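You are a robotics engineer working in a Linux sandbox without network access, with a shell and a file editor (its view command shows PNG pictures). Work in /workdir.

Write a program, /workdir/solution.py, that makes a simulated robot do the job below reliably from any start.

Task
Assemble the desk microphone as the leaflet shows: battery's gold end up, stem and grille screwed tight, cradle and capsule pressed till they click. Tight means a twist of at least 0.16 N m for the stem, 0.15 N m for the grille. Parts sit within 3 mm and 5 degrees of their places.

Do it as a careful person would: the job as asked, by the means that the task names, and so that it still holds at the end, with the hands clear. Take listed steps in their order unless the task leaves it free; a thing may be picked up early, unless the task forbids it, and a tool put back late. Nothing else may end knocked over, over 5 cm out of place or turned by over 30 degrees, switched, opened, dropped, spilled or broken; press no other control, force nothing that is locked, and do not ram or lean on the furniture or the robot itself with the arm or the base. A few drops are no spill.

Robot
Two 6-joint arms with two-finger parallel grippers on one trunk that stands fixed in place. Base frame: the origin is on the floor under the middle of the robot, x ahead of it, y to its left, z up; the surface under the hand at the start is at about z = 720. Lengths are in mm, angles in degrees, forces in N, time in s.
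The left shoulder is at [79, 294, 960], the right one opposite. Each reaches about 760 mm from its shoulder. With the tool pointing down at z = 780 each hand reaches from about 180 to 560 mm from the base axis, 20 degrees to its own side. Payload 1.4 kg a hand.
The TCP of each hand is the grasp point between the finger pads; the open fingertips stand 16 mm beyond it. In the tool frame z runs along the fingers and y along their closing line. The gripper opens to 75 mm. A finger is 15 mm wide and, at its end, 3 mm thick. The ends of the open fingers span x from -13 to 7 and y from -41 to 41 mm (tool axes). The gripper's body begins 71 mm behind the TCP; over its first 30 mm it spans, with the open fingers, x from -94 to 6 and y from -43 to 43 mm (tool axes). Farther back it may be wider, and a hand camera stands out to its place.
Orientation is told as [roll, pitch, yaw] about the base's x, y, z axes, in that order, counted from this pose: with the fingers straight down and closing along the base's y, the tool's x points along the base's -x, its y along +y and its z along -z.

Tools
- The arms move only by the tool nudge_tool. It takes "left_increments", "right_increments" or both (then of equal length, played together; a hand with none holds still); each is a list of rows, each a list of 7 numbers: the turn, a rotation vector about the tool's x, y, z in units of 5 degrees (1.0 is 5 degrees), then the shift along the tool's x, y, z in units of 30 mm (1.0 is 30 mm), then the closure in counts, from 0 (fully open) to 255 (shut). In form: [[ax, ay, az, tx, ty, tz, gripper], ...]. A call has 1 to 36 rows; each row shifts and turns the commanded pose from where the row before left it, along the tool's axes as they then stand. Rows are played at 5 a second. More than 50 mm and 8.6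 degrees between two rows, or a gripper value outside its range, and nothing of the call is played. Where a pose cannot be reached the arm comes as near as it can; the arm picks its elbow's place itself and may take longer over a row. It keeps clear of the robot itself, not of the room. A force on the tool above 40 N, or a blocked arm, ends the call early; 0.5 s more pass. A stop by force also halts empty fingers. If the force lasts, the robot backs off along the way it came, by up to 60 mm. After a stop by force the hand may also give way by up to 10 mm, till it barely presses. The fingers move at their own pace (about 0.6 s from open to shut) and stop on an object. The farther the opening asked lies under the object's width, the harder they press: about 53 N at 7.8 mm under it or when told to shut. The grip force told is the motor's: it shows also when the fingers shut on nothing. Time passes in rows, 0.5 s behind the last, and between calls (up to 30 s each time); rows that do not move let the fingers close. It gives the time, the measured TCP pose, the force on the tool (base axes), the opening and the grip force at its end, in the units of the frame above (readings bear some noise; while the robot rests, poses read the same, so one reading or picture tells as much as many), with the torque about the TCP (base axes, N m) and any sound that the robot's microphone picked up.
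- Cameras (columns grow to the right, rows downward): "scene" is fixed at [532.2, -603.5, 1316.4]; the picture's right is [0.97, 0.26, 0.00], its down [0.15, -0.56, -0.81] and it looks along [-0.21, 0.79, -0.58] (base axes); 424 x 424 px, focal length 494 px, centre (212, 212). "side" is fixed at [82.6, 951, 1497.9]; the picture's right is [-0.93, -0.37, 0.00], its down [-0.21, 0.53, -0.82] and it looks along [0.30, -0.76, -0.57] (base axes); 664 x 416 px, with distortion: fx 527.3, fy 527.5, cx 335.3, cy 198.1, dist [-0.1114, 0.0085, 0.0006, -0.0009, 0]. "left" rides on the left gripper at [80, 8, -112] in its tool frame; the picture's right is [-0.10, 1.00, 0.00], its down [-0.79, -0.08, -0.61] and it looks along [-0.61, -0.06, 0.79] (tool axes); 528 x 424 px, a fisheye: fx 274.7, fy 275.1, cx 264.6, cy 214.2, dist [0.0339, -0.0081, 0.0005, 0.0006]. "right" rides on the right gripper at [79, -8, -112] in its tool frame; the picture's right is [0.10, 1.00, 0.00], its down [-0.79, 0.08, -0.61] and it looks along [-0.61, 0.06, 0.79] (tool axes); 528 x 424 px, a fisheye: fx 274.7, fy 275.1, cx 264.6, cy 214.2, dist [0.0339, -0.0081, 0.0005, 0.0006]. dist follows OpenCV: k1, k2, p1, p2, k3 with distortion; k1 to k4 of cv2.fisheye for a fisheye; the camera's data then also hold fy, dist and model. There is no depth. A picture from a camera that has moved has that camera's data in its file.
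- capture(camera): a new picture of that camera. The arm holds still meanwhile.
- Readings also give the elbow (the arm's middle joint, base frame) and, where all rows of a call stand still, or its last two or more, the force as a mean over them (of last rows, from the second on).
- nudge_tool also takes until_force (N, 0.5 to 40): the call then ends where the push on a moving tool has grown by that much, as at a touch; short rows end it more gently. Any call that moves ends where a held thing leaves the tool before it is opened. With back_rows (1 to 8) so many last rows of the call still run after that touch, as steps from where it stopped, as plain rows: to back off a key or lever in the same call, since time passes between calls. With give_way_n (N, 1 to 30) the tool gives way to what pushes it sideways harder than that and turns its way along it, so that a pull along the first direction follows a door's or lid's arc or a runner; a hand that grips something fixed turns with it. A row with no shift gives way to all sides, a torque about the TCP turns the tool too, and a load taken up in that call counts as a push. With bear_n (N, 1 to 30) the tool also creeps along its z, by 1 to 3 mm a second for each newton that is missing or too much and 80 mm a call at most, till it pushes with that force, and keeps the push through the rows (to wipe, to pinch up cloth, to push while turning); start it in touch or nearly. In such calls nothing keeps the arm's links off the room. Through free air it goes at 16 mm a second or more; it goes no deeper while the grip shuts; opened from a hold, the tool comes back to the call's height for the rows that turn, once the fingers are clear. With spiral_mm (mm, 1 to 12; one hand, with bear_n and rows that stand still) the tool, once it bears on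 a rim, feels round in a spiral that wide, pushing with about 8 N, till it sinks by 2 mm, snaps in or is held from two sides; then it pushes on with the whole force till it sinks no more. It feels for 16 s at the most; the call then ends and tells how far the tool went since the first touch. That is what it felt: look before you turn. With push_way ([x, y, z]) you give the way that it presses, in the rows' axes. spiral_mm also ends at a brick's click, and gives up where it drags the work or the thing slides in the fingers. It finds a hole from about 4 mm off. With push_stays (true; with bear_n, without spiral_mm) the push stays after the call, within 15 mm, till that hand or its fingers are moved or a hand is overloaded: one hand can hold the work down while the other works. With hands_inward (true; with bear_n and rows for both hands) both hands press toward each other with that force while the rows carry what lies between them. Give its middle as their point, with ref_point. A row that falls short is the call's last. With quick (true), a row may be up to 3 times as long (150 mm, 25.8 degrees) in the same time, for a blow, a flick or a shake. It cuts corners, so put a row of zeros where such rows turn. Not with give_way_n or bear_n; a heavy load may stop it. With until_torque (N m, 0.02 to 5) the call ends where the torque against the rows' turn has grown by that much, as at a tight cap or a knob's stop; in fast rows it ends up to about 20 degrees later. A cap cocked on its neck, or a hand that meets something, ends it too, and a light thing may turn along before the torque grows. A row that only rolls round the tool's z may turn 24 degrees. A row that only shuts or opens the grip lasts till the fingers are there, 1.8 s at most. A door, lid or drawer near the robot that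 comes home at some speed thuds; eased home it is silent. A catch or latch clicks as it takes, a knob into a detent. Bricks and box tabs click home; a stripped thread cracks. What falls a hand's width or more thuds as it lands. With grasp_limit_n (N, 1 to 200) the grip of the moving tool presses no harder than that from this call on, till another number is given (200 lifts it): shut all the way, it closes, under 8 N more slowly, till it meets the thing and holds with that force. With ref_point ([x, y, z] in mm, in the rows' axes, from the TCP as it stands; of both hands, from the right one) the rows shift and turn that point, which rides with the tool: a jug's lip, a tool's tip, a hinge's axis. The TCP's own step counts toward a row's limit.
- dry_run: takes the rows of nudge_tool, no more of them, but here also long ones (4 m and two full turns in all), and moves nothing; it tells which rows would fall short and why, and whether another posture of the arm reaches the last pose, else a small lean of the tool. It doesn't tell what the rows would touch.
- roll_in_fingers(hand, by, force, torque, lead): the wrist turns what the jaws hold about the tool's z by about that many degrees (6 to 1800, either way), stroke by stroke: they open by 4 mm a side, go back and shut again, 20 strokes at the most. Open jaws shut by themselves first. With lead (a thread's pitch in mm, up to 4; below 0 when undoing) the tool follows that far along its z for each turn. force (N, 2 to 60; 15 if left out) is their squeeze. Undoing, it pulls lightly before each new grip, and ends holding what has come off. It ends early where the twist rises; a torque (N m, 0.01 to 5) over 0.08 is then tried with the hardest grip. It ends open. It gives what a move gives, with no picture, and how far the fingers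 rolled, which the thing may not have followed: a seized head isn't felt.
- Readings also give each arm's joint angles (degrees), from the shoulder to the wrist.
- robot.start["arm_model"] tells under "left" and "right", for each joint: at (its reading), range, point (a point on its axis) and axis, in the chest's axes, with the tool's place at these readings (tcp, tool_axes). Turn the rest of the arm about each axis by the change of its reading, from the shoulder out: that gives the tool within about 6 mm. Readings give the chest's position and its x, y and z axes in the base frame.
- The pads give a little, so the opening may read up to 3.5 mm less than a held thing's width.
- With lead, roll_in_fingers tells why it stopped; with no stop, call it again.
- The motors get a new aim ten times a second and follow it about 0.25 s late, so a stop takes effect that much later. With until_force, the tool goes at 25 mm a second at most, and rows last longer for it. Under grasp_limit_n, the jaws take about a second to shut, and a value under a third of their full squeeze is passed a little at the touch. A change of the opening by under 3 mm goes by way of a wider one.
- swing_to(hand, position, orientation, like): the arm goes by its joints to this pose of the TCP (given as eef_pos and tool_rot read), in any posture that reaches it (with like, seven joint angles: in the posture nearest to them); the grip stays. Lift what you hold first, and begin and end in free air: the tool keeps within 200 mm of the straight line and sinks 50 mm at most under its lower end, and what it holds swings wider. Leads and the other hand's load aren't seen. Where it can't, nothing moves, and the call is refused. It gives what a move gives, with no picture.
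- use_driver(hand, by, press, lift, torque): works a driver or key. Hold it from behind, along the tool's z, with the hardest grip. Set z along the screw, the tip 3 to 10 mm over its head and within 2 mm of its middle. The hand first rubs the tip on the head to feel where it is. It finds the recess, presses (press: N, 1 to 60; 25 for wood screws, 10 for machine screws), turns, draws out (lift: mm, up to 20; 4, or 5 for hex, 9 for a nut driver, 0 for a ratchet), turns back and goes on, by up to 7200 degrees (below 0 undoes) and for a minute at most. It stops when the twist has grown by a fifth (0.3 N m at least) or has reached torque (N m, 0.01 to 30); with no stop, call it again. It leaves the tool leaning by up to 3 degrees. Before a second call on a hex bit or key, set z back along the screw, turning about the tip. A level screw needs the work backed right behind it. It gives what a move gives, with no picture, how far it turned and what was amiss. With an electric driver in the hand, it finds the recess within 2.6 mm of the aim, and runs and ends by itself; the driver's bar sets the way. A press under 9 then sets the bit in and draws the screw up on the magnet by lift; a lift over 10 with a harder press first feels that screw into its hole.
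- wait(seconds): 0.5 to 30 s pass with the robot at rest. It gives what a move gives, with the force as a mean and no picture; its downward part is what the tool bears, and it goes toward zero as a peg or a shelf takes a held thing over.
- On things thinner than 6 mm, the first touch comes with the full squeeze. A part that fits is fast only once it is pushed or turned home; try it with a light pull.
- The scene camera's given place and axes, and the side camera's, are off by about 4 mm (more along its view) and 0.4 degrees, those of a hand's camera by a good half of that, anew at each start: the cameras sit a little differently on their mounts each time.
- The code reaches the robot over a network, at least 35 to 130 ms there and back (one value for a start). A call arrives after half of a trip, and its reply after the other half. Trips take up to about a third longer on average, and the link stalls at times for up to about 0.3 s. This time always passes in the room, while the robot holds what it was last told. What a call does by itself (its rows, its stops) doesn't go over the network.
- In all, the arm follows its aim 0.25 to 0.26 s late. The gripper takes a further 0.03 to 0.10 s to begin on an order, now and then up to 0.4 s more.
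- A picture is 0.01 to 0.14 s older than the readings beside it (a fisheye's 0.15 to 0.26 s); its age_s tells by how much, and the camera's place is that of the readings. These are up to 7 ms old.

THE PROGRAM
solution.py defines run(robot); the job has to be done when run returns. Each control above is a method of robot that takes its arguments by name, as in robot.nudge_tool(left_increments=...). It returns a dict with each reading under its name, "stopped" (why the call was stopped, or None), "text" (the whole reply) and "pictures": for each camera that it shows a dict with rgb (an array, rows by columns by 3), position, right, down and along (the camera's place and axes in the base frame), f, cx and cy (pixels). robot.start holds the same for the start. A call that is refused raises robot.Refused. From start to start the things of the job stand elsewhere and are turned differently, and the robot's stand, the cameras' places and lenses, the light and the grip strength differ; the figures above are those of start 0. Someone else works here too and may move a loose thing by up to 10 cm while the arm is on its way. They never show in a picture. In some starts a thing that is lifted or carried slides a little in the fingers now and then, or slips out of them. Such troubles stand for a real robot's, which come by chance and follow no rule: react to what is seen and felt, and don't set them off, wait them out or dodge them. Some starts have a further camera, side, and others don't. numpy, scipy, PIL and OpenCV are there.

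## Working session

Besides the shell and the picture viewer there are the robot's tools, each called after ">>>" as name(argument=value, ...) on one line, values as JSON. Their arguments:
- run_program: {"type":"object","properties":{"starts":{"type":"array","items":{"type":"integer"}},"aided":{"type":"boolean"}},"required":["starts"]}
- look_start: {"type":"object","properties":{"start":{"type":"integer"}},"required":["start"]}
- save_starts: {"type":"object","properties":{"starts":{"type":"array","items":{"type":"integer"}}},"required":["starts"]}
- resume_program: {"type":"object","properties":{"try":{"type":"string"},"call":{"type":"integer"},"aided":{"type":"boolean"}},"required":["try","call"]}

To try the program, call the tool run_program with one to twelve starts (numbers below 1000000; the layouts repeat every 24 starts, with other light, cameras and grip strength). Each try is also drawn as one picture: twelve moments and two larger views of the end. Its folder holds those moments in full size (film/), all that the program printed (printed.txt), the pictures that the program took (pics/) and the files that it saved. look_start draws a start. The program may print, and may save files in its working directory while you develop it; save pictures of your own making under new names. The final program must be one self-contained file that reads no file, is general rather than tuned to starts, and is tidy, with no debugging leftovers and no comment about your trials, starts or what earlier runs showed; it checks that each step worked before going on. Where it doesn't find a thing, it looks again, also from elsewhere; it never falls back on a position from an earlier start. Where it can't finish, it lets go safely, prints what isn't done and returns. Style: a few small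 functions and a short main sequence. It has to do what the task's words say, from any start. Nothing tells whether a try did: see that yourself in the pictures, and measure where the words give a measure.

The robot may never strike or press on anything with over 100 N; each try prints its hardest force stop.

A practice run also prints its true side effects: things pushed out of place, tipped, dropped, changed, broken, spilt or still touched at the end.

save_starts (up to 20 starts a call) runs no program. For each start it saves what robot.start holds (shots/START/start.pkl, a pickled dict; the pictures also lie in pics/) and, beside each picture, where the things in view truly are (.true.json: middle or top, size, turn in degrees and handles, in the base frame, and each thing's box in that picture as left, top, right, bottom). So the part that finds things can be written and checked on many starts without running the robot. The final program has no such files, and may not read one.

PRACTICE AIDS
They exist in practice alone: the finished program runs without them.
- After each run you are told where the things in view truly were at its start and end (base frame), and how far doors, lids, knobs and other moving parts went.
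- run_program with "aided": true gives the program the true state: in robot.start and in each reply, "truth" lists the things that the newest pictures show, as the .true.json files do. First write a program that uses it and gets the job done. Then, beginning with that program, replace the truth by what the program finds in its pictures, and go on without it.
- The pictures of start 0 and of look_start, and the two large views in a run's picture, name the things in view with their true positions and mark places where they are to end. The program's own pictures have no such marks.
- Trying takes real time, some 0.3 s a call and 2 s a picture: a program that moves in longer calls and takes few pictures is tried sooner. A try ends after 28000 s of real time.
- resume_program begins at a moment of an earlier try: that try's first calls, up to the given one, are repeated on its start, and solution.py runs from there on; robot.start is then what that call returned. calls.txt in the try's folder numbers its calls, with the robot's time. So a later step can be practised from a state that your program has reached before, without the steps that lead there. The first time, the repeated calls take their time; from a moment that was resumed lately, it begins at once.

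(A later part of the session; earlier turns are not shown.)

```bash
cd /workdir; cat src/d_move.py
```

```text
def beads(start, end, radius):
    """Balls (x, y, z, radius) that cover a rod."""
    count = int(norm(np.subtract(end, start)) / (1.2 * radius)) + 2
    return [[*point, radius] for point in np.linspace(start, end, count)]


def hand_balls(width):
    """Balls that cover the gripper and its camera, in the tool's frame."""
    balls = beads((-44, 0, -100), (-44, 0, -170), 33) + beads((0, 0, -122), (70, 0, -122), 10)
    for y in (-27, 0, 27):
        balls += beads((-77, y, -85), (-11, y, -85), 20)
    for z, front, back, radius in ((13, -6, 3, 2.5), (8, -9, 3, 3), (2, -13, 3, 3.5), (-6, -18, 3, 4),
                                   (-15, -24, 3, 5), (-27, -30, 1, 7), (-41, -38, -1, 10), (-58, -82, -2, 13)):
        for y in np.array((-1, 1)) * (width / 2 + 0.7 * radius):
            balls += beads((front, y, z), (back, y, z), radius)
    return np.array(balls + [[88, y, -122, 17] for y in (-9, 9)])


LINK_BALLS = {2: np.array(beads((0, 0, 30), (245, 0, 60), 34)),
              4: np.array([(64, 0, 0, 40), (35, 0, 0, 36), (-10, 0, 0, 36), (0, 0, 74, 42)], float)}
PLATFORM = Shape([box(-100, 160, -450, 450, 780, 858)]
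                 + [lathe((75, 858), (75, 1000), centre=(60, y)) for y in (-300, 300)], outlined=False)


def stance(point, heading, pitch=0):
    """The tool's pose at a point, with its fingers swung from straight down toward the heading."""
    return frame(point, np.multiply.outer(heading, Z)) @ spin(Y, -np.asarray(pitch)) @ DOWN


class Arm:
    """Moves one arm to true poses, clear of what is known."""

    def __init__(self, side, world):
        self.side, self.world, start = side, world, world.robot.start
        self.kin = Kinematics(side, world.estimate, start)
        self.camera = Body("camera", None, world.estimate)
        self.camera.put(self.kin, inv(self.kin.read) @ camera_pose(start["pictures"][side]), [2.3] * 3 + [0.25] * 3)
        self.hand = [Body("hand", shape, world.estimate) for shape in (FINGERS[-1], FINGERS[1], PALM)]
        self.rest = stance((230, 1.35 * self.kin.mount[1], 985), 0)
        self.aim, self.closure = self.kin.read, 0           # what the motors were last told
        self.sag = np.eye(4)                                # from the reading to the aim, in free air
        self.held, self.grip, self.retreat = None, None, None

    @property
    def pose(self):
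        return self.kin.pose

    @property
    def other(self):
        return next(arm for arm in self.world.arms if arm is not self)

    def tip(self, pose):
        """Where the TCP, or the underside of what is held, is at a pose of the tool."""
        return (pose @ self.held.local if self.held else pose)[:3, 3]

    def take(self, reading):
        self.kin.take(reading)
        self.width, self.force = reading[f"{self.side}_width"], np.array(reading[f"{self.side}_force"])
        self.posture = [reading[f"{self.side}_{key}"] for key in ("eef_pos", "tool_rot", "joint angles")]
        self.leaning = " leant on " in reading["text"]
        for body, side in zip(self.hand, (-1, 1, 0)):
            body.put(self.kin, frame(side * self.width / 2 * Y), [0, 0.3 * abs(side), 0, 0, 0, 0])

    def balls(self, poses, width, load=None):
        """Centres and radii of balls that cover the arm and its load at these poses."""
        frames = self.kin.base @ joint_frames(self.kin.solve(poses))
        groups = [(6, hand_balls(width)), *LINK_BALLS.items()]
        if load:
            groups.append((6, np.pad(carry(load.local, load.shape.edges[::9, :3]), ((0, 0), (0, 1)))))
        centres = [carry(frames[..., link, :, :], balls[:, :3]) for link, balls in groups]
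        return np.concatenate(centres, -2), np.concatenate([balls[:, 3] for _, balls in groups])

    def gaps(self, poses, width, ignored=(), beside=None):
        """Each ball's distance from the nearest obstacle; the other arm may be imagined elsewhere."""
        centres, radii = self.balls(poses, width, None if self.held in ignored else self.held)
        gaps = self.world.clearance(centres, [self.held, *ignored])
        theirs, sizes = self.other.balls(*beside or (self.other.pose, self.other.width))
        near = ((centres > theirs.min(0) - 110) & (centres < theirs.max(0) + 110)).all(-1)
        berth = 12 if self.other.held else 0
        gaps[near] = np.minimum(gaps[near], (cdist(centres[near], theirs) - sizes).min(1) - berth)
        return gaps - radii

    def room(self, poses, width, ignored=(), beside=None):
        """How well the arm fits at these poses: 0 is touching or out of reach, 1 is ample."""
        room = (self.kin.slack(poses) / 16).clip(0, 1)
        reached = room > 0
        if reached.any():
            gaps = self.gaps(poses[reached], width, ignored, beside)
            ample, hand = np.full(gaps.shape[-1], 30.0), hand_balls(width)
            ample[:len(hand)] = np.interp(-hand[:, 2], (-13, 60, 120), (6, 20, 30))
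            centres, radii = self.balls(poses[reached], width)
            tidy = np.interp((self.world.clutter_gaps(centres) - radii).min(-1), (0, 12), (0.5, 1))
            room[reached] = np.minimum(room[reached], (gaps / ample).min(-1)) * tidy
        return room

    def rows(self, aims):
        steps = inv([self.aim, *aims[:-1]]) @ aims
        rows = [[*turn_of(step) / 5, *step[:3, 3] / 30, self.closure] for step in steps]
        return {f"{self.side}_increments": np.array(rows).tolist()}

    def allowed(self, poses):
        """Whether the robot's own check lets the arm through these poses."""
        aims = self.kin.readings_at(poses[::-(len(poses) // 36 + 1)][::-1])
        return "every row is in reach" in self.world.robot.dry_run(**self.rows(aims))["text"]

    def play(self, aims, shift=45, turn=8, **options):
        """Goes through poses as they read. Returns whether a twist, or the fingers' slipping under it, ended that."""
        aims = np.vstack([straight(*ends, shift, turn) for ends in itertools.pairwise([self.aim, *aims])])
        for first in range(0, len(aims), 36):
            reply = self.world.robot.nudge_tool(**self.rows(aims[first:first + 36]), **options)
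            self.world.take(reply)
            anew = reply["stopped"] or "now the measured" in reply["text"]
            self.aim = self.kin.read if anew else aims[:first + 36][-1]
            if "out of reach" in reply["text"] and not anew:
                self.aim_anew()
                raise Trouble(f"the {self.side} arm is kept from going there")
            if "until_torque" in options and any(why in str(reply["stopped"]) for why in ("torque grew", "left the tool")):
                return True
            if reply["stopped"]:
                raise Trouble(reply["stopped"])
        return False

    def aims_for(self, poses):
        if self.kin.slack(poses).min() < min(self.kin.slack(self.pose), 0) - 2.5:
            raise Trouble(f"the {self.side} arm can't reach that far")
        return self.kin.readings_at(poses)

    def follow(self, poses, *pace):
        """Goes through true poses in free air."""
        droop = (self.tip(self.sag @ self.kin.read) - self.tip(self.kin.read))[2]
        self.play(raised(self.aims_for(poses), np.clip(droop, 0, 15) * bool(self.held)), *pace)
        if (apart(self.aim, self.kin.read) > (28, 8)).any():
            self.relax()
            raise Trouble(f"the {self.side} arm has fallen short")
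        self.sag = self.aim @ inv(self.kin.read)

    def creep(self, goal, way, pace=12, push=6, near=0.8, done=lambda: False):
        """Nears the goal along a way, mending its course step by step, till it is there or is
        held back with so many newtons."""
        mendings = 3
        for _ in range(40):
            miss = self.tip(goal) - self.tip(self.pose)
            left, lag = miss @ way, (self.tip(self.aim) - self.tip(self.sag @ self.kin.read)) @ way
            resistance = min(-self.force @ way, lag)
            mendings, aside = mendings - (left < near), norm(miss - left * way)
            there = left < near and (aside < near or mendings < 0)
            if there or resistance > (push if aside < 6 else 6) or lag > 6 + 4 * push or self.leaning or done():
                break
            step = min(np.clip(0.45 * left, 3, pace) + np.clip(0.4 * resistance - 1, 0, 4), max(left, 1.5))
            bent = self.kin.bend(self.tip(self.pose), max(resistance, 0) * way) @ self.sag
            target = bent @ self.aims_for(frame(-left * way) @ goal)
            drift = 0.8 * (self.tip(self.aim) - self.tip(bent @ self.kin.read))
            ahead = (self.tip(self.aim) - self.tip(target)) @ way + step * (left >= near)
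            self.play([frame(ahead * way + (drift - drift @ way * way).clip(-3, 3)) @ target], 12, 4)

    def relax(self):
        """Stops pushing."""
        shift, turn = apart(self.aim, self.kin.read)
        if turn > 15:
            self.aim_anew()
        elif shift > 4:
            self.play([self.kin.read], 10, 4)

    def aim_anew(self):
        """Aims at where the arm is; for when the robot has left out rows, so that its aim isn't known."""
        self.aim, (position, orientation, joints) = self.kin.read, self.posture
        self.world.take(self.world.robot.swing_to(hand=self.side, position=position, orientation=orientation, like=joints))

    def leg(self, start, end, pace):
        """Poses on the joints' straight way from start to end, setting off and arriving gently."""
        start, end = self.kin.solve(start), self.kin.solve(end)
        poses = joint_frames(np.linspace(start, end, 6))[:, 6]
        stretch = abs(np.log(max(start[2] - STRAIGHT, 10) / max(end[2] - STRAIGHT, 10)))
        count = int(max(*7.9 * apart(poses[:-1], poses[1:]) * (1, 6) / pace, 18 * stretch)) + 2
        shares = np.sin(np.arange(1, count + 1) * np.pi / 2 / count) ** 2
        return self.kin.base @ joint_frames(start + np.outer(shares, end - start))[:, 6]

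    def ways_to(self, goal, margin, detours):
        """Yields short ways to the goal, as poses, that keep a margin from everything."""
        ends = np.array([self.pose, goal])
        places, leasts = self.balls(ends, self.width, self.held)[0], self.gaps(ends, self.width)

        def clear(start, end):
            poses = self.leg(start, end, 22)
            gone = norm(self.balls(poses, self.width, self.held)[0][:, None] - places)
            needed = np.minimum(leasts.min(1)[:, None] - 2 + 0.01 * margin * gone, margin).min(1)
            return (self.gaps(poses, self.width) > needed).all()

        def near(end):
            inward = (self.kin.mount - end[:3, 3]) * (1, 1, 0)
            shifts = RANDOM.uniform((-0.05, 0), (0.4, 260), (detours, 2)) @ np.array([inward, Z])
            shifts += RANDOM.normal(0, 0.15, (detours, 3)) * norm(shifts)[:, None]
            poses = frame(shifts) @ end @ frame(np.outer(RANDOM.uniform(-40, 0, detours), Z))
            poses = poses @ spin(Y, RANDOM.normal(0, 0.08, detours) * norm(shifts))
            return [end] + [via for via in poses[self.kin.slack(poses) > 4] if clear(end, via)]

        ways = np.array([(ends[0], *vias, goal) for vias in itertools.product(near(ends[0]), near(goal))])
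        lengths = norm(np.diff(self.kin.solve(ways), axis=1) * (4, 4, 3, 2, 2, 1)).sum(1)
        ways = list(ways[lengths.argsort()])
        for way in ways[:40] + ways[40::len(ways) // 150 + 1]:
            if clear(*way[1:3]):
                yield np.vstack([self.leg(a, b, 36) for a, b in itertools.pairwise(way) if (a != b).any()])

    def travel(self, goal):
        """Goes to a pose by a way that keeps clear of everything."""
        if (apart(self.pose, goal) < (10, 4)).all():
            return
        for margin, detours in ((25, 1), (25, 25), (18, 60), (8, 120)):
            for way in itertools.islice(self.ways_to(goal, margin, detours), 4):
                if self.allowed(way):
                    return self.follow(way)
        if goal is self.rest or apart(self.pose, self.rest)[0] < 30:
            raise Trouble(f"the {self.side} arm has no clear way")
        self.travel(self.rest)
        self.travel(goal)

    def set_grip(self, width, **options):
        self.closure = float(np.clip(255 * (1 - width / 75), 0, 255))
        self.play([self.aim], **options)
        if 0 < width < self.width - 8:
            self.set_grip(75)
            raise Trouble("something is between the fingers")
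```

```bash
cd /workdir; cat src/h_job.py
```

```text
# ------------------------------------------------------------------------------- handling

PECKS = [(0, 0), (-1.5, 0), (1.5, 0), (0, 1.5), (0, -1.5), (-3.5, 0), (3.5, 0)]  # ahead of the hand, and aside
LOOKOUTS = [np.array((x, y, TABLE_Z)) for x in (330, 470, 610) for y in (0, 220, -220)]


def height_of(body):
    return body.pose[2, 3] - TABLE_Z


def find(world, needed):
    """Looks round till all that matters is known, first where a lost thing last stood."""
    def missing():
        loose = [world.things[name] for name in PATCHES if name not in ("holder", "leaflet")]
        if world.things["shield"].root is not world.things["foot"]:
            loose += [world.things[name] for name in ("holder", "shield", "leaflet")]
        return [body for body in loose if not body.known]

    for world.lenience in (0, 0.08, 0.16):
        for place in [body.pose[:3, 3] for body in missing() if body.pose[2, 3]] + LOOKOUTS:
            arm, pose = world.outlook(place) if missing() else (None, None)
            if arm:
                arm.other.travel(arm.other.rest)
                arm.travel(pose)
                world.survey(arm)
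        lost = [body.name for body in (needed, needed.root, world.things["foot"], world.things["shield"]) if not body.known]
        if not lost:
            world.lenience = 0
            return
    raise Trouble(f"the {lost[0]} is nowhere to be seen")


def check_on(arm, body):
    """Looks whether the body is still where it was, and searches for all that isn't."""
    before = body.pose
    arm.world.survey(arm)
    if not body.root.known or norm(body.pose[:3, 3] - before[:3, 3]) > 15:
        raise Trouble(f"the {body.root.name} isn't where it was")


def reach(arm, body, grip, beside=None):
    """Brings the open fingers round a body, correcting their way by pictures."""
    way = ways_out(arm, body, (body.pose @ grip.local)[None], grip.width, beside)[1][0]
    arm.set_grip(grip.width + SPARE)
    arm.travel(frame(HOVER * way) @ body.pose @ grip.local)
    check_on(arm, body)
    arm.grip, arm.retreat = grip, frame(HOVER * way) @ body.pose @ grip.local
    arm.creep(frame(16 * way) @ body.pose @ grip.local, -way, pace=20, near=8)
    arm.world.look(arm)
    if not body.seen:
        check_on(arm, body)
    arm.creep(body.pose @ grip.local, -way)
    if apart(body.pose @ grip.local, arm.pose)[0] > 5:
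        raise Trouble(f"the fingers don't get round the {body.name}")


def shut(arm, body, squeeze):
    arm.set_grip(0, grasp_limit_n=squeeze)
    if arm.width < arm.grip.width / 2 and not (body.seen and body.parent):
        body.lose()
    if not -5 < arm.width - arm.grip.width < 2.5:
        raise Trouble(f"the fingers haven't got hold of the {body.name}")


def take_hold(arm, body):
    """Grips the body, which then rides between the pads."""
    shut(arm, body, PARTS[body.name].squeeze)
    miss = inv(arm.pose) @ body.pose @ arm.grip.local
    body.put(arm.kin, frame(miss[:3, 3] * (1, 0, 1), turn_of(miss) * Y) @ inv(arm.grip.local), np.zeros(6))
    body.slacken((0.8, 0.3, 0.6, 0.5, 0.5, 0.5))
    arm.held = body


def let_go(arm, parent, pose, spread):
    """Opens the fingers, leaving what they held at this pose on its parent."""
    arm.relax()
    way = ways_out(arm, arm.held, arm.pose[None], arm.grip.width, (arm.other.pose, 75))[1][0]
    arm.held.put(parent, inv(parent.pose) @ pose if parent else pose, spread)
    arm.held, arm.retreat = None, frame(HOVER * way) @ arm.pose
    withdraw(arm)
    arm.world.look(arm, arm.other)


def withdraw(arm):
    """Takes the hand back to where it last waited; a load that has slipped out counts as lost."""
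    if arm.held and arm.width < arm.grip.width / 2:
        arm.held.lose()
        arm.held = None
    if arm.retreat is not None:
        goal, arm.retreat = arm.retreat, None
        arm.relax()
        if not arm.held:
            arm.set_grip(arm.grip.width + SPARE)
        arm.follow(goal[None], 7, 5)


def pick(world, body):
    """Lifts a part with a grip that also suits its place. Returns the arm."""
    part = PARTS[body.name]
    lift = LIFT + (part.entry - part.rest) * (body.root is world.things["foot"])
    _, arm, grip = plan_grip(world, body, seat_of(world, body.name, part.rest), part.entry - part.rest + LIFT)
    if arm is None:
        raise Trouble("there is no room to take hold of it")
    arm.other.travel(arm.other.rest)
    reach(arm, body, grip)
    take_hold(arm, body)
    arm.retreat = raised(arm.pose, lift)
    withdraw(arm)
    if arm.width < grip.width / 2:
        raise Trouble("it has slipped out")
    world.look(arm)
    return arm


def is_home(body, height, clicks):
    """Whether a part is down at a height, with all catches up to it clicked in."""
    return height_of(body) < height and clicks >= CLICKS[body.name]


def align(arm, mate, seat, entry, rest):
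    """Carries the held part to right over the height where it meets a mate, while the other arm
    watches from the side; seat(height) is the part's pose there."""
    body, local, watcher = arm.held, arm.held.local, arm.other
    watcher.travel(watcher.rest)
    arm.travel(seat(entry + LIFT) @ inv(local))
    check_on(arm, mate)
    watcher.set_grip(75)
    watcher.travel(arm.world.side_view(arm, seat(entry + 5)[:3, 3], seat(rest - 15) @ inv(body.local)))
    watcher.kin.doubt(3)
    arm.world.look(arm, watcher)
    for above in (14, 6, 6, 6):
        if (apart(inv(local), inv(body.local)) > (12, 5)).any():
            raise Trouble("it has slid in the fingers")
        arm.retreat = seat(entry + LIFT) @ inv(body.local)
        arm.creep(seat(entry + above) @ inv(body.local), -Z, near=above / 8)
        arm.world.look(arm, watcher)
        if above < 10 and norm((seat(0) - body.pose)[:2, 3]) < 1.2:
            break


def lower(arm, seat, entry, rest):
    """Lowers the held part, feeling for its way in, and pushes it harder once it has entered."""
    body, across = arm.held, arm.pose[:3, 1]
    for ahead, aside in PECKS:
        shift = frame(ahead * np.cross(across, Z) + aside * across)
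        goal = shift @ seat(rest - 5 * (body.name != "battery" or rest == 0)) @ inv(body.local)
        if ahead or aside:
            arm.relax()
            arm.follow((shift @ seat(max(height_of(body), entry) + 8) @ inv(body.local))[None], 7, 5)
        arm.creep(goal, -Z, pace=4, push=4)
        if height_of(body) < rest + max(0.6 * (entry - rest), 3.5):
            return arm.creep(goal, -Z, pace=4, push=10, done=lambda: is_home(body, rest + 2, arm.world.clicks))
    raise Trouble("it doesn't go in")


def place(world, arm):
    """Carries the held part over its place, lowers it onto its mate and lets go."""
    body, foot = arm.held, world.things["foot"]
    part, turns = PARTS[body.name], grips_of(body.name)[1]
    mate, grip = world.things[part.mate], arm.grip._replace(local=inv(body.local))
    turn, room = best_pose(arm, body, seat_of(world, body.name, part.rest) @ turns, grip, part.entry - part.rest + LIFT)
    if room < 0.1 or grip.cost >= MAKESHIFT or body.tries > 2:
        set_down(world, arm)
        raise Trouble("it needs another grip")
    aside = frame(RANDOM.normal(0, 0.4 * body.tries, 3) * (1, 1, 0))

    def seat(height):
        return aside @ seat_of(world, body.name, height) @ turns[turn]

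    align(arm, mate, seat, part.entry, part.rest)
    body.tries += 1
    foot.slacken_own((1, 1, 0, 0, 0, 1))
    lower(arm, seat, part.entry, part.rest)
    drop = max(height_of(body) - part.rest, 0) / 2 + (part.rest - part.seat) * (body.name == "battery")
    let_go(arm, mate, inv(aside) @ seat(max(height_of(body), part.rest) - drop), (0.3, 0.3, 1.5 + drop / 2, 0.5, 0.5, 0))


def set_down(world, arm):
    """Stands the held part on a bare spot, or the shield back in its holder."""
    body = arm.held
    holder, entry, rest = (world.things["holder"], 16.2, 4) if body.name == "shield" else (None, 0, 0)
    spots = holder.pose[None] if holder else frame(world.bare_spots(6 + 4 * world.failures))
    poses = (spots[:, None] @ grips_of(body.name)[1]).reshape(-1, 4, 4)
    index, room = best_pose(arm, body, raised(poses, rest + 5), arm.grip._replace(local=inv(body.local)), entry + LIFT)
    if room <= 0:
        raise Trouble(f"there is no room to set the {body.name} down")

    def seat(height):
        return raised((holder.pose @ inv(spots[0]) if holder else np.eye(4)) @ poses[index], height)

    align(arm, holder or body, seat, entry, rest)
    lower(arm, seat, entry, rest)
    body.tries = 0
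    let_go(arm, holder, seat(rest), (0.5, 0.5, 0.3, 2.5, 2.5, 3) if holder else 2 * body.freedom)


# ------------------------------------------------------------------------------ fastening

def press_home(world, body):
    """Presses a part that isn't yet down on its seat, or under which a catch hasn't clicked."""
    part = PARTS[body.name]
    if height_of(body) < part.seat - 4:
        body.put(body.parent, body.local @ frame((part.seat - height_of(body)) * Z), (0.5, 0.5, 1, 0.5, 0.5, 0))
    if not (body.seen and is_home(body, part.seat + 2.5, world.clicks)):
        _, arm, grip = plan_grip(world, body)
        if arm is None:
            raise Trouble("there is no room to press it")
        arm.other.travel(arm.other.rest)
        reach(arm, body, grip)
        shut(arm, body, part.squeeze)
        arm.creep(raised(body.pose, part.seat - 8 - height_of(body)) @ grip.local, -Z, pace=4, push=14)
        body.slacken_own((0.3, 0.3, abs(height_of(body) - part.seat) + 1, 0.5, 0.5, 0))
        withdraw(arm)
        world.look(arm)
        if body.name == "sleeve" and world.clicks < CLICKS["capsule"]:
            set_down(world, pick(world, body))
            fit(world, world.things["capsule"])
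            raise Trouble("the capsule under it had to be pressed again")
        if not is_home(body, part.seat + 3, world.clicks):
            raise Trouble("it isn't home")


def stroke(arm, body, strokes, height, slow, depth):
    """Grips, bears down by aiming so much lower, turns clockwise and opens. Returns the angle
    turned and whether the twist stopped it."""
    def tools(first, last, pace, level):
        headings = np.linspace(first, last, int(abs(last - first) / pace) + 2)
        return frame((*body.pose[:2, 3], level)) @ grip_at(0, strokes.pitch, headings)

    first, last, level = strokes.first, strokes.last, body.pose[2, 3] + height
    if slow:
        spans = [(heading, max(heading - 45, last)) for heading in range(first, last, -15)]
        first, last = next((span for span in spans if arm.allowed(tools(*span, 15, level - depth))), spans[0])
    if first != strokes.first:
        arm.follow(tools(strokes.first, first, 7.5, level)[1:])
    shut(arm, body, 200 if slow else 30)
    start = arm.pose
    aims = arm.aims_for(tools(first, last, 1.5 if slow else 6.5, (start @ frame(8 * Z))[2, 3] - depth))
    arm.play(aims[:1], 6)
    stopped = arm.play(aims[1:], until_torque=0.35 if slow else 0.2)
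    turned = -turn_of(arm.pose @ inv(start))[2]
    arm.relax()
    arm.set_grip(arm.grip.width + SPARE)
    body.root.slacken_own((0.7, 0.7, 0, 0, 0, 1))
    body.nudge(-np.clip(height_of(body) - PARTS[body.name].seat, 0, THREAD * max(turned, 0) / 360) * np.eye(6)[2])
    body.slacken_own((0.1, 0.1, 0.7, 0.2, 0.2, 0))
    arm.follow(tools(first - max(turned, 8), strokes.first, 7.5, body.pose[2, 3] + height)[1:])
    return turned, stopped


def screw(world, body, strokes, height, angle, beside=None):
    """Turns a part stroke by stroke, by an angle at most. Returns whether it has come tight."""
    arm, slow, tight = strokes.arm, beside is not None, False
    if arm is None:
        raise Trouble("there is no room to turn it")
    local = inv(body.pose) @ frame(body.pose[:3, 3]) @ grip_at(height, strokes.pitch, strokes.first)
    reach(arm, body, Grip(local, PARTS[body.name].width, 0), beside)
    while angle > 0 and not tight:
        turned, stopped = stroke(arm, body, strokes, height, slow, 28 if slow and not beside else 11)
        angle, tight, slow = angle - max(turned, 20), slow and stopped, stopped or beside is not None
        world.look(arm)
    withdraw(arm)
    body.slacken_own((0.1, 0.1, 1.5, 0.2, 0.2, 0))
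    world.look(arm)
    return tight


def screw_alone(world, body, angle):
    strokes = plan_strokes(body, world.arms, PARTS[body.name].grip + 2, 170)
    if strokes.arm:
        strokes.arm.other.travel(strokes.arm.other.rest)
    return screw(world, body, strokes, PARTS[body.name].grip + 2, angle)


def screw_stem(world, stem):
    if not screw_alone(world, stem, 2600) or height_of(stem) > PARTS["stem"].seat + 2.5:
        raise Trouble("it hasn't come tight on its seat")


def screw_grille(world, grille):
    """Runs the grille down, and tightens it while the other hand keeps the body from turning."""
    body = world.things["body"]
    screw_alone(world, grille, 400 * (height_of(grille) - PARTS["grille"].seat))
    _, arm, grip, strokes = plan_steadying(world, body, grille)
    if arm is None:
        raise Trouble("there is no room for two hands")
    arm.other.travel(arm.other.rest)
    reach(arm, body, grip)
    shut(arm, body, 200)
    body.slacken_own((0.3, 0.3, 0.3, 1, 1, 0))
    tight = screw(world, grille, strokes, 33, 600, (arm.pose, arm.width))
    arm.other.travel(arm.other.rest)
    withdraw(arm)
    body.slacken_own((0.3, 0.3, 0.3, 1, 1, 0))
    world.look(arm)
    arm.travel(arm.rest)
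    if world.clicks < CLICKS["grille"]:
        press_home(world, grille)
    if not tight or height_of(grille) > PARTS["grille"].seat + 2.5:
        raise Trouble("it hasn't come tight on its seat")


# -------------------------------------------------------------------------------- the job

def fit(world, body):
    """Puts a part in its place and fastens it, trying again from wherever a try has left it."""
    for world.failures in range(12):
        try:
            for arm in sorted(world.arms, key=lambda arm: -arm.pose[2, 3]):
                withdraw(arm)
            find(world, body)
            if body.root is not world.things["foot"]:
                place(world, next((arm for arm in world.arms if arm.held), None) or pick(world, body))
            return {"stem": screw_stem, "grille": screw_grille}.get(body.name, press_home)(world, body)
        except (Trouble, world.robot.Refused) as trouble:
            print(f"{body.name}: {trouble}")
    raise Trouble(f"the {body.name} can't be fitted")


def clear_hands(world):
    """Sets down what is still held and takes both hands away."""
    for arm in sorted(world.arms, key=lambda arm: -arm.pose[2, 3]) * 3:
        try:
            withdraw(arm)
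            if arm.held:
                set_down(world, arm)
            arm.travel(arm.rest)
        except (Trouble, world.robot.Refused) as trouble:
            print(f"{arm.side} hand: {trouble}")


def run(robot):
    world, left = World(robot), list(PARTS)
    try:
        for arm in world.arms:
            world.survey(arm, robot.start["pictures"][arm.side])
        while left:
            fit(world, world.things[left[0]])
            left.pop(0)
    except (Trouble, robot.Refused) as trouble:
        print(f"Stopped: {trouble}")
    clear_hands(world)
    print(f"Not done: {', '.join(left)}" if left else "The microphone is assembled.")
```

```bash
cd /workdir; cat src/g_plan.py src/e_find.py
```

```text
# ------------------------------------------------------------------------------- planning

# A part's width between the pads, the height at which it is held and the squeeze (N); what it goes
# onto; and the heights of its underside as it meets that, as it is let go, and at the end.
Part = namedtuple("Part", "width grip squeeze mate entry rest seat")
PARTS = {
    "stem": Part(26, 21, 45, "foot", 30, 24.4, 18),
    "cradle": Part(53.4, 25, 200, "stem", 66, 54, 54),
    "body": Part(41.8, 42, 200, "cradle", 95, 71, 71),
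    "battery": Part(13.8, 44, 45, "body", 135, 114, 105),
    "capsule": Part(25.8, 19, 200, "body", 156, 136, 136),
    "sleeve": Part(34.8, 17, 30, "capsule", 174, 142, 142),
    "grille": Part(44, 28, 45, "body", 174, 136.5, 133),
    "shield": Part(7.6, 150, 200, "foot", 17.5, 4, 4),
}
CLICKS = dict(zip(PARTS, (0, 1, 1, 1, 2, 2, 2, 0)))  # how many catches have clicked with each part on
HOVER, LIFT = 45, 25                          # how far from a grip the open hand waits, and a load
THREAD = 1.2                                  # how far a turn screws a part down
MAKESHIFT = 0.8                               # the cost of a grip that only serves to fetch a part
SPARE = 12                                    # how much wider than a part the fingers open
PITCHES = (-42, -35, -25, -12, 0, 12, 22, 32, 40, 46, 51, 54, 57, 60)
Grip = namedtuple("Grip", "local width cost")  # the tool's pose in a part's frame
Strokes = namedtuple("Strokes", "merit arm pitch first last")


def grip_at(height, pitch, heading=0, lead=8):
    """A grip on a part's axis, which crosses the fingers so far beyond the TCP."""
    return stance(height * Z, heading, pitch) @ frame(-lead * Z)


def grips_of(name):
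    """The ways to hold a part, the best first, and the turns about its axis that make no difference."""
    part, turns = PARTS[name], np.arange(0, 360, 5)
    grips = [Grip(grip_at(part.grip + rise, pitch, 0, lead), part.width, abs(pitch - 5) / 150 + rise / 30 + (lead - 8) / 20)
             for pitch in PITCHES for rise, lead in ((0, 8), (6, 8), (0, 12), (6, 12))[:3 + (pitch > 45)]
             if part.grip + rise <= SHAPES[name].height - 3]
    top = min(SHAPES[name].height - 5, part.grip + 10)
    grips += [Grip(grip_at(top, pitch, 0, 13 + part.width / 12), part.width, MAKESHIFT)
              for pitch in (-40, -20, 0, 20, 40, *range(50, 66, 2))]
    if name == "shield":
        turns = (0, 180)
        grips += [Grip(frame(146 * Z) @ spin(Y, roll) @ grip_at(0, pitch, 90, 4), 60, 0.1 + np.hypot(pitch, roll) / 150)
                  for pitch in PITCHES for roll in (-30, -15, 0, 15, 30)]
    return sorted(grips, key=lambda grip: grip.cost), spin(Z, turns)


def seat_of(world, name, height):
    """A part's pose at a height over its place, upright on the axis of what it goes onto."""
    foot, mate = world.things["foot"], world.things[PARTS[name].mate]
    if mate is foot:
        return foot.pose @ frame((0, SOCKET if name == "shield" else STUD, height))
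    top = (inv(foot.pose) @ mate.pose @ frame(mate.shape.height * Z))[:2, 3]
    return foot.pose @ frame((*top, height))


def ways_out(arm, body, tools, width, beside=None):
    """For each pose of a grip, the room on the open fingers' best straight way out, and that way."""
    back, across = -tools[:, :3, 2], tools[:, :3, 1]
    up = Z - across * across[:, 2:]
    ways = np.array([back, back + up, up])
    ways /= norm(ways)[..., None]
    poses = frame(np.multiply.outer((HOVER / 2, HOVER), ways)) @ tools
    room = arm.room(poses, width + SPARE, [body], beside or (arm.other.rest, 75)).min(0)
    best = (room.clip(None, 0.6) - [[0], [0.01], [0.02]]).argmax(0), np.arange(len(tools))
    return room[best], ways[best]


def best_pose(arm, body, poses, grip, lift):
    """Which of the body's poses leaves the arm most room to come, grip and lift, and that room."""
    if not len(poses):
        return 0, 0
    tools = poses @ grip.local
    room = arm.room(raised(tools, np.array([[0], [lift]])), grip.width + SPARE, [body], (arm.other.rest, 75)).min(0)
    good = room > max(0, 0.5 * room.max())
    if good.any():
        room[good] = np.minimum(room[good], ways_out(arm, body, tools[good], grip.width)[0])
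        room[~good] = room[~good].clip(None, 0)
    merits = room + (0.1 * (np.roll(room, 2) + np.roll(room, -2)) if len(room) > 2 else 0)
    merits = merits * arm.world.whim(len(room)) + 0.0005 * arm.kin.slack(tools).clip(0, 60) - 0.0005 * abs(arm.kin.solve(tools)[:, 5])
    return merits.argmax(), room[merits.argmax()]


def plan_grip(world, body, seat=None, lift=0):
    """The arm and the grip with most room at the body and, if that can be, at its seat too."""
    (grips, turns), best = grips_of(body.name), (0, None, None)
    for grip, arm in itertools.product(grips, world.arms):
        if best[0] < 1 - grip.cost:
            turn, room = best_pose(arm, body, body.pose @ turns, grip, LIFT)
            if room > 0 and seat is not None and grip.cost < MAKESHIFT:
                room = min(room, max(best_pose(arm, body, seat @ turns, grip, lift)[1], 0.1))
            merit = np.interp(room, (0, 0.6, 1), (0, 0.9, 1)) * (1 - grip.cost) * world.whim()
            if merit > best[0]:
                best = merit, arm, grip._replace(local=turns[turn] @ grip.local)
    return best


def plan_strokes(body, arms, height, longest, beside=None):
    """The arm, and its pitch and headings, for the best strokes round the body."""
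    options, headings, width = [Strokes(0, None, 0, 0, 0)], np.arange(200, -201, -5), PARTS[body.name].width
    for arm, pitch in itertools.product(arms, (0, 10, 20, 30, 40, 50)):
        tools = frame(body.pose[:3, 3]) @ grip_at(height, pitch, headings)
        room = arm.room(tools, width + SPARE, [body], beside or (arm.other.rest, 75))
        room[arm.kin.slack(tools) < 5] = 0
        firsts = np.flatnonzero(room > 0.15)
        for first, entry in zip(firsts, ways_out(arm, body, tools[firsts], width, beside)[0]):
            least = np.minimum.accumulate(room[first:first + longest // 5 + 1]).clip(None, entry)
            merits = (least.clip(0, 0.6) + least / 50) * np.sqrt(np.arange(len(least))) * (least > 0.15) * (1 - pitch / 80)
            options.append(Strokes(merits.max() * arm.world.whim(), arm, pitch, headings[first], headings[first + merits.argmax()]))
    return max(options, key=lambda strokes: strokes.merit)


def plan_steadying(world, body, grille):
    """An arm and a low grip on the body that leave the other arm room for strokes round the grille."""
    best, axis = (0, None, None, None), frame(body.pose[:3, 3])
    for arm, heading in itertools.product(world.arms, range(-100, 101, 10)):
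        grip = Grip(grip_at(33, 72, heading, 11), PARTS["body"].width, 0)
        room = best_pose(arm, body, axis[None], grip, 0)[1]
        if room > 0.1:
            strokes = plan_strokes(grille, [arm.other], 33, 45, (axis @ grip.local, grip.width))
            if min(room, 0.6) * strokes.merit > best[0]:
                best = min(room, 0.6) * strokes.merit, arm, grip._replace(local=inv(body.pose) @ axis @ grip.local), strokes
    return best


# -------------------------------------------------------------------------------- finding

def patch(materials, points):
    """Points that show one of these materials, with the way that they face."""
    points = np.array(points, float)
    return materials.split(), points, np.broadcast_to(Z, points.shape)


def cap(materials, z, *radii):
    return patch(materials, np.vstack([ring(radius, z, count=12) for radius in radii]))


def wall(materials, radius, *heights):
    points = np.vstack([ring(radius, z, count=8) for z in heights])
    return materials.split(), points, points * (1, 1, 0) / radius


def on_sheet(across, up):
    return [SHEET[0] + a * (SHEET[1] - SHEET[0]) + u * (SHEET[3] - SHEET[0]) for a in across for u in up]


PATCHES = {                                   # the first two serve the coarse search
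    "foot": [patch("dark", np.vstack([oblong(-44, 44, -56, 56, PLATE, 12)[::2], ring(28, PLATE, count=10)])),
             patch("table", [row[:3] for ends in itertools.pairwise(oblong(-62, 62, -74, 74, 9)[[0, 5, 10, 15, 0]])
                             for row in along(*ends, 25)]),
             patch("black", oblong(-3, 3, SOCKET - 1.5, SOCKET + 1.5, PLATE)[::5])],
    "holder": [patch("white", [(x, y, 16.2) for x in (-80, -50, -35, -20, 20, 32) for y in (-12, 12)]),
               patch("table", [(x, y, 8) for x in (-95, -55, -25, 5, 47) for y in (-30, 30)] + [(-98, 0, 8), (50, 0, 8)]),
               patch("dark black", [(0, 0, z) for z in range(25, 170, 20)] + [(-18, 0, 150), (18, 0, 150)])],
    "leaflet": [patch("white steel", on_sheet(np.linspace(0.02, 0.98, 16), [0.02])),
                patch("table", [(x, -68, 0) for x in np.linspace(-200, 200, 16)]),
                patch("white steel", on_sheet([0.02, 0.98], [0.02, 0.05, 0.08, 0.11])),
                patch("table", on_sheet([-0.02, 1.02], [0, 0.02, 0.04, 0.06]))],
    "body": [wall("blue", 20.9, 10, 25, 40), cap("steel", 71, 16), cap("table blue", 71, 26)],
    "cradle": [cap("dark black", 41, 10, 23), cap("table", 27, 38), wall("cord black", 26.7, 20, 33)],
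    "grille": [cap("steel", 47, 7, 16), cap("table mirror", 47, 27), wall("mirror", 22, 12, 30)],
    "sleeve": [cap("orange", 32, 6, 13), wall("orange", 17.4, 8, 20), cap("table orange", 32, 22)],
    "capsule": [cap("dark", 32, 3, 7), wall("gold", 12.9, 8, 20), cap("table gold", 32, 17)],
    "battery": [cap("gold", 48.7, 4.5), wall("green", 6.9, 8, 17, 26), cap("table gold green", 48.7, 11)],
    "stem": [cap("steel", 36, 9.5), cap("table mirror", 36, 17), wall("mirror", 13, 10, 22)],
}
OWN_PATCHES = {name: patches[:1] + patches[2:] if name in ("cradle", "grille", "stem") else patches[:2]
               for name, patches in PATCHES.items()}
OWN_PATCHES["battery"] = [wall("green", 6.9, 5, 15, 25), wall("gold", 6.9, 37, 44)]
OWN_PATCHES["shield"] = [wall("black dark", 3.5, *range(35, 115, 15)), wall("black dark", 5, 8, 18, 26)]
SLIDE = np.array([0.5, 0.1, 0.5, 0.1, 0.6, 0.1])  # how far a thing may slide between the pads unnoticed
NEEDED = {"foot": 1.42, "holder": 1.3, "leaflet": 1.1, "body": 1.2, "cradle": 1.3, "grille": 1.27,
          "sleeve": 1.2, "capsule": 1.25, "battery": 1.1, "stem": 1.23}       # the rating that counts as a find
LEEWAY = np.diag([1.5, 1.5, 2.5, 1, 1, 1.5])  # how far a find by colours may be from the edges' fit


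def likeness(patches, poses, camera, picture, others=()):
    """How well the picture's colours fit the patches at these poses (0 to 1)."""
    views, shares = inv(camera.pose) @ poses, []
    eyes = inv(views)[..., None, :3, 3]
    for materials, points, normals in patches:
        pixels = picture.project(carry(views, points))
        weights = (((eyes - points) * normals).sum(-1) / norm(eyes - points)).clip(0) * picture.shows(pixels)
        if others:
            weights *= ~hidden(carry(poses, points), camera.pose, others)
        fits = np.max([picture.materials[name][picture.index(pixels)] for name in materials], axis=0)
        doubt = 0.05 * len(points)
        shares.append(((weights * fits).sum(-1) + 0.3 * doubt) / (weights.sum(-1) + doubt))
    return np.prod(shares, axis=0) ** (1 / len(shares))


def candidates(body, poses, camera, picture):
    """The few poses near these at which the body's colours fit best."""
    patches = PATCHES[body.name][:4 if body.name == "leaflet" else 2]
    scores = likeness(patches, poses, camera, picture)
    for _ in range(5):
        if not len(scores) or scores.max() < 0.45:
            break
        pose = poses[scores.argmax()]
        scores[(norm(poses[:, :3, 3] - pose[:3, 3]) < 25) & (poses[:, :3, 0] @ pose[:3, 0] > 0.8)] = 0
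        for width in (3, 1.5):
            tries = pose @ frame(*np.split(RANDOM.normal(0, width, (150, 6)) * body.freedom, 2, axis=1))
            pose = tries[likeness(patches, tries, camera, picture).argmax()]
        yield pose


def rating(body, pose, camera, picture, others):
    """How well colours and edges fit the body near a pose (0 to 2), and what share of it is in view."""
    kept, (body.parent, body.local) = (body.parent, body.local), (None, pose)
    sighting = Sighting(body, camera, picture, [body, *others])
    if len(sighting.points) >= 14:
        sighting.search(LEEWAY)
        fit = pose @ frame(*np.split(sighting.step, 2))
        sighting.score += likeness(PATCHES[body.name], fit, camera, picture, others)
    body.parent, body.local = kept
    return sighting.score, sighting.share


def best_fit(body, poses, camera, picture, others):
    """The best rating of the body near any of these poses, and that pose."""
    found = [(rating(body, pose, camera, picture, others)[0], pose) for pose in candidates(body, poses, camera, picture)]
    return max(found, key=lambda pair: pair[0], default=(0, None))


def slid_fit(arm, views, local, widths):
    """The best pose of the held part near one between the pads, and how well it fits (0 to 2 a view)."""
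    body, kept, others = arm.held, arm.held.local, arm.world.in_sight
    for width in widths:
        body.local = local
        sightings = [Sighting(body, *view, others) for view in views]
        sightings = [sighting for sighting in sightings if len(sighting.points) >= 14]
        step, score, _ = best_step(sightings, adjoint(inv(local)) * (width, 0.3, width, 0.3, 1.3 * width, 0.3), True)
        local = local @ frame(*np.split(step, 2))
    body.local, others = kept, [other for other in others if other is not body]
    colours = sum(likeness(OWN_PATCHES[body.name], arm.pose @ local, *view, others) for view in views)
    return score + 0.3 * (len(views) - len(sightings)) + colours, local


def follow_slide(arm, views):
    """Searches for the held part wherever it may have slid, and takes a clearly better fit."""
    body, down = arm.held, -arm.pose[2, :3] * (1, 0, 1)
    present, here = slid_fit(arm, views, body.local, [1.2])
    slides = [frame(depth * down, turn * Y) for depth in (0, 10, 20) for turn in (-15, 0, 15)]
    best, local = max((slid_fit(arm, views, slide @ body.local, (3.5, 1)) for slide in slides), key=lambda fit: fit[0])
    taken = best > present + (0.3 if len(views) == 1 else 0.1)
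    arm.world.log_slide(arm, present, best, local, taken)
    if taken or len(views) > 1:
        body.put(arm.kin, local if taken else here, np.full(6, 0.3))
    body.slacken(SLIDE * (1 + (taken and len(views) == 1)))


def poses_in_view(body, camera, picture, others):
    """Poses all over the table at which the picture might show the body."""
    yaws = {"foot": range(0, 360, 15), "holder": range(-165, 0, 15)}.get(body.name, [0])
    places = table_grid(10 if body.freedom[5] else 5).reshape(-1, 3)
    first = PATCHES[body.name][0]
    places = places[likeness([first], frame(places), camera, picture) > (0.15 if body.freedom[5] else 0.31)]
    middles = places + first[1][:, 2].mean() * Z
    keep = picture.shows(picture.project(carry(inv(camera.pose), middles))) & ~hidden(middles, camera.pose, others)
    for other in others:
        keep &= other.shape.distance(carry(inv(other.pose), places + 15 * Z)) > 4
    return frame(places[keep, None], np.outer(yaws, Z)).reshape(-1, 4, 4)


def table_grid(step):
    return np.moveaxis(np.mgrid[130:790:step, -460:500:step, TABLE_Z:TABLE_Z + 1], 0, -1)[:, :, 0]
```

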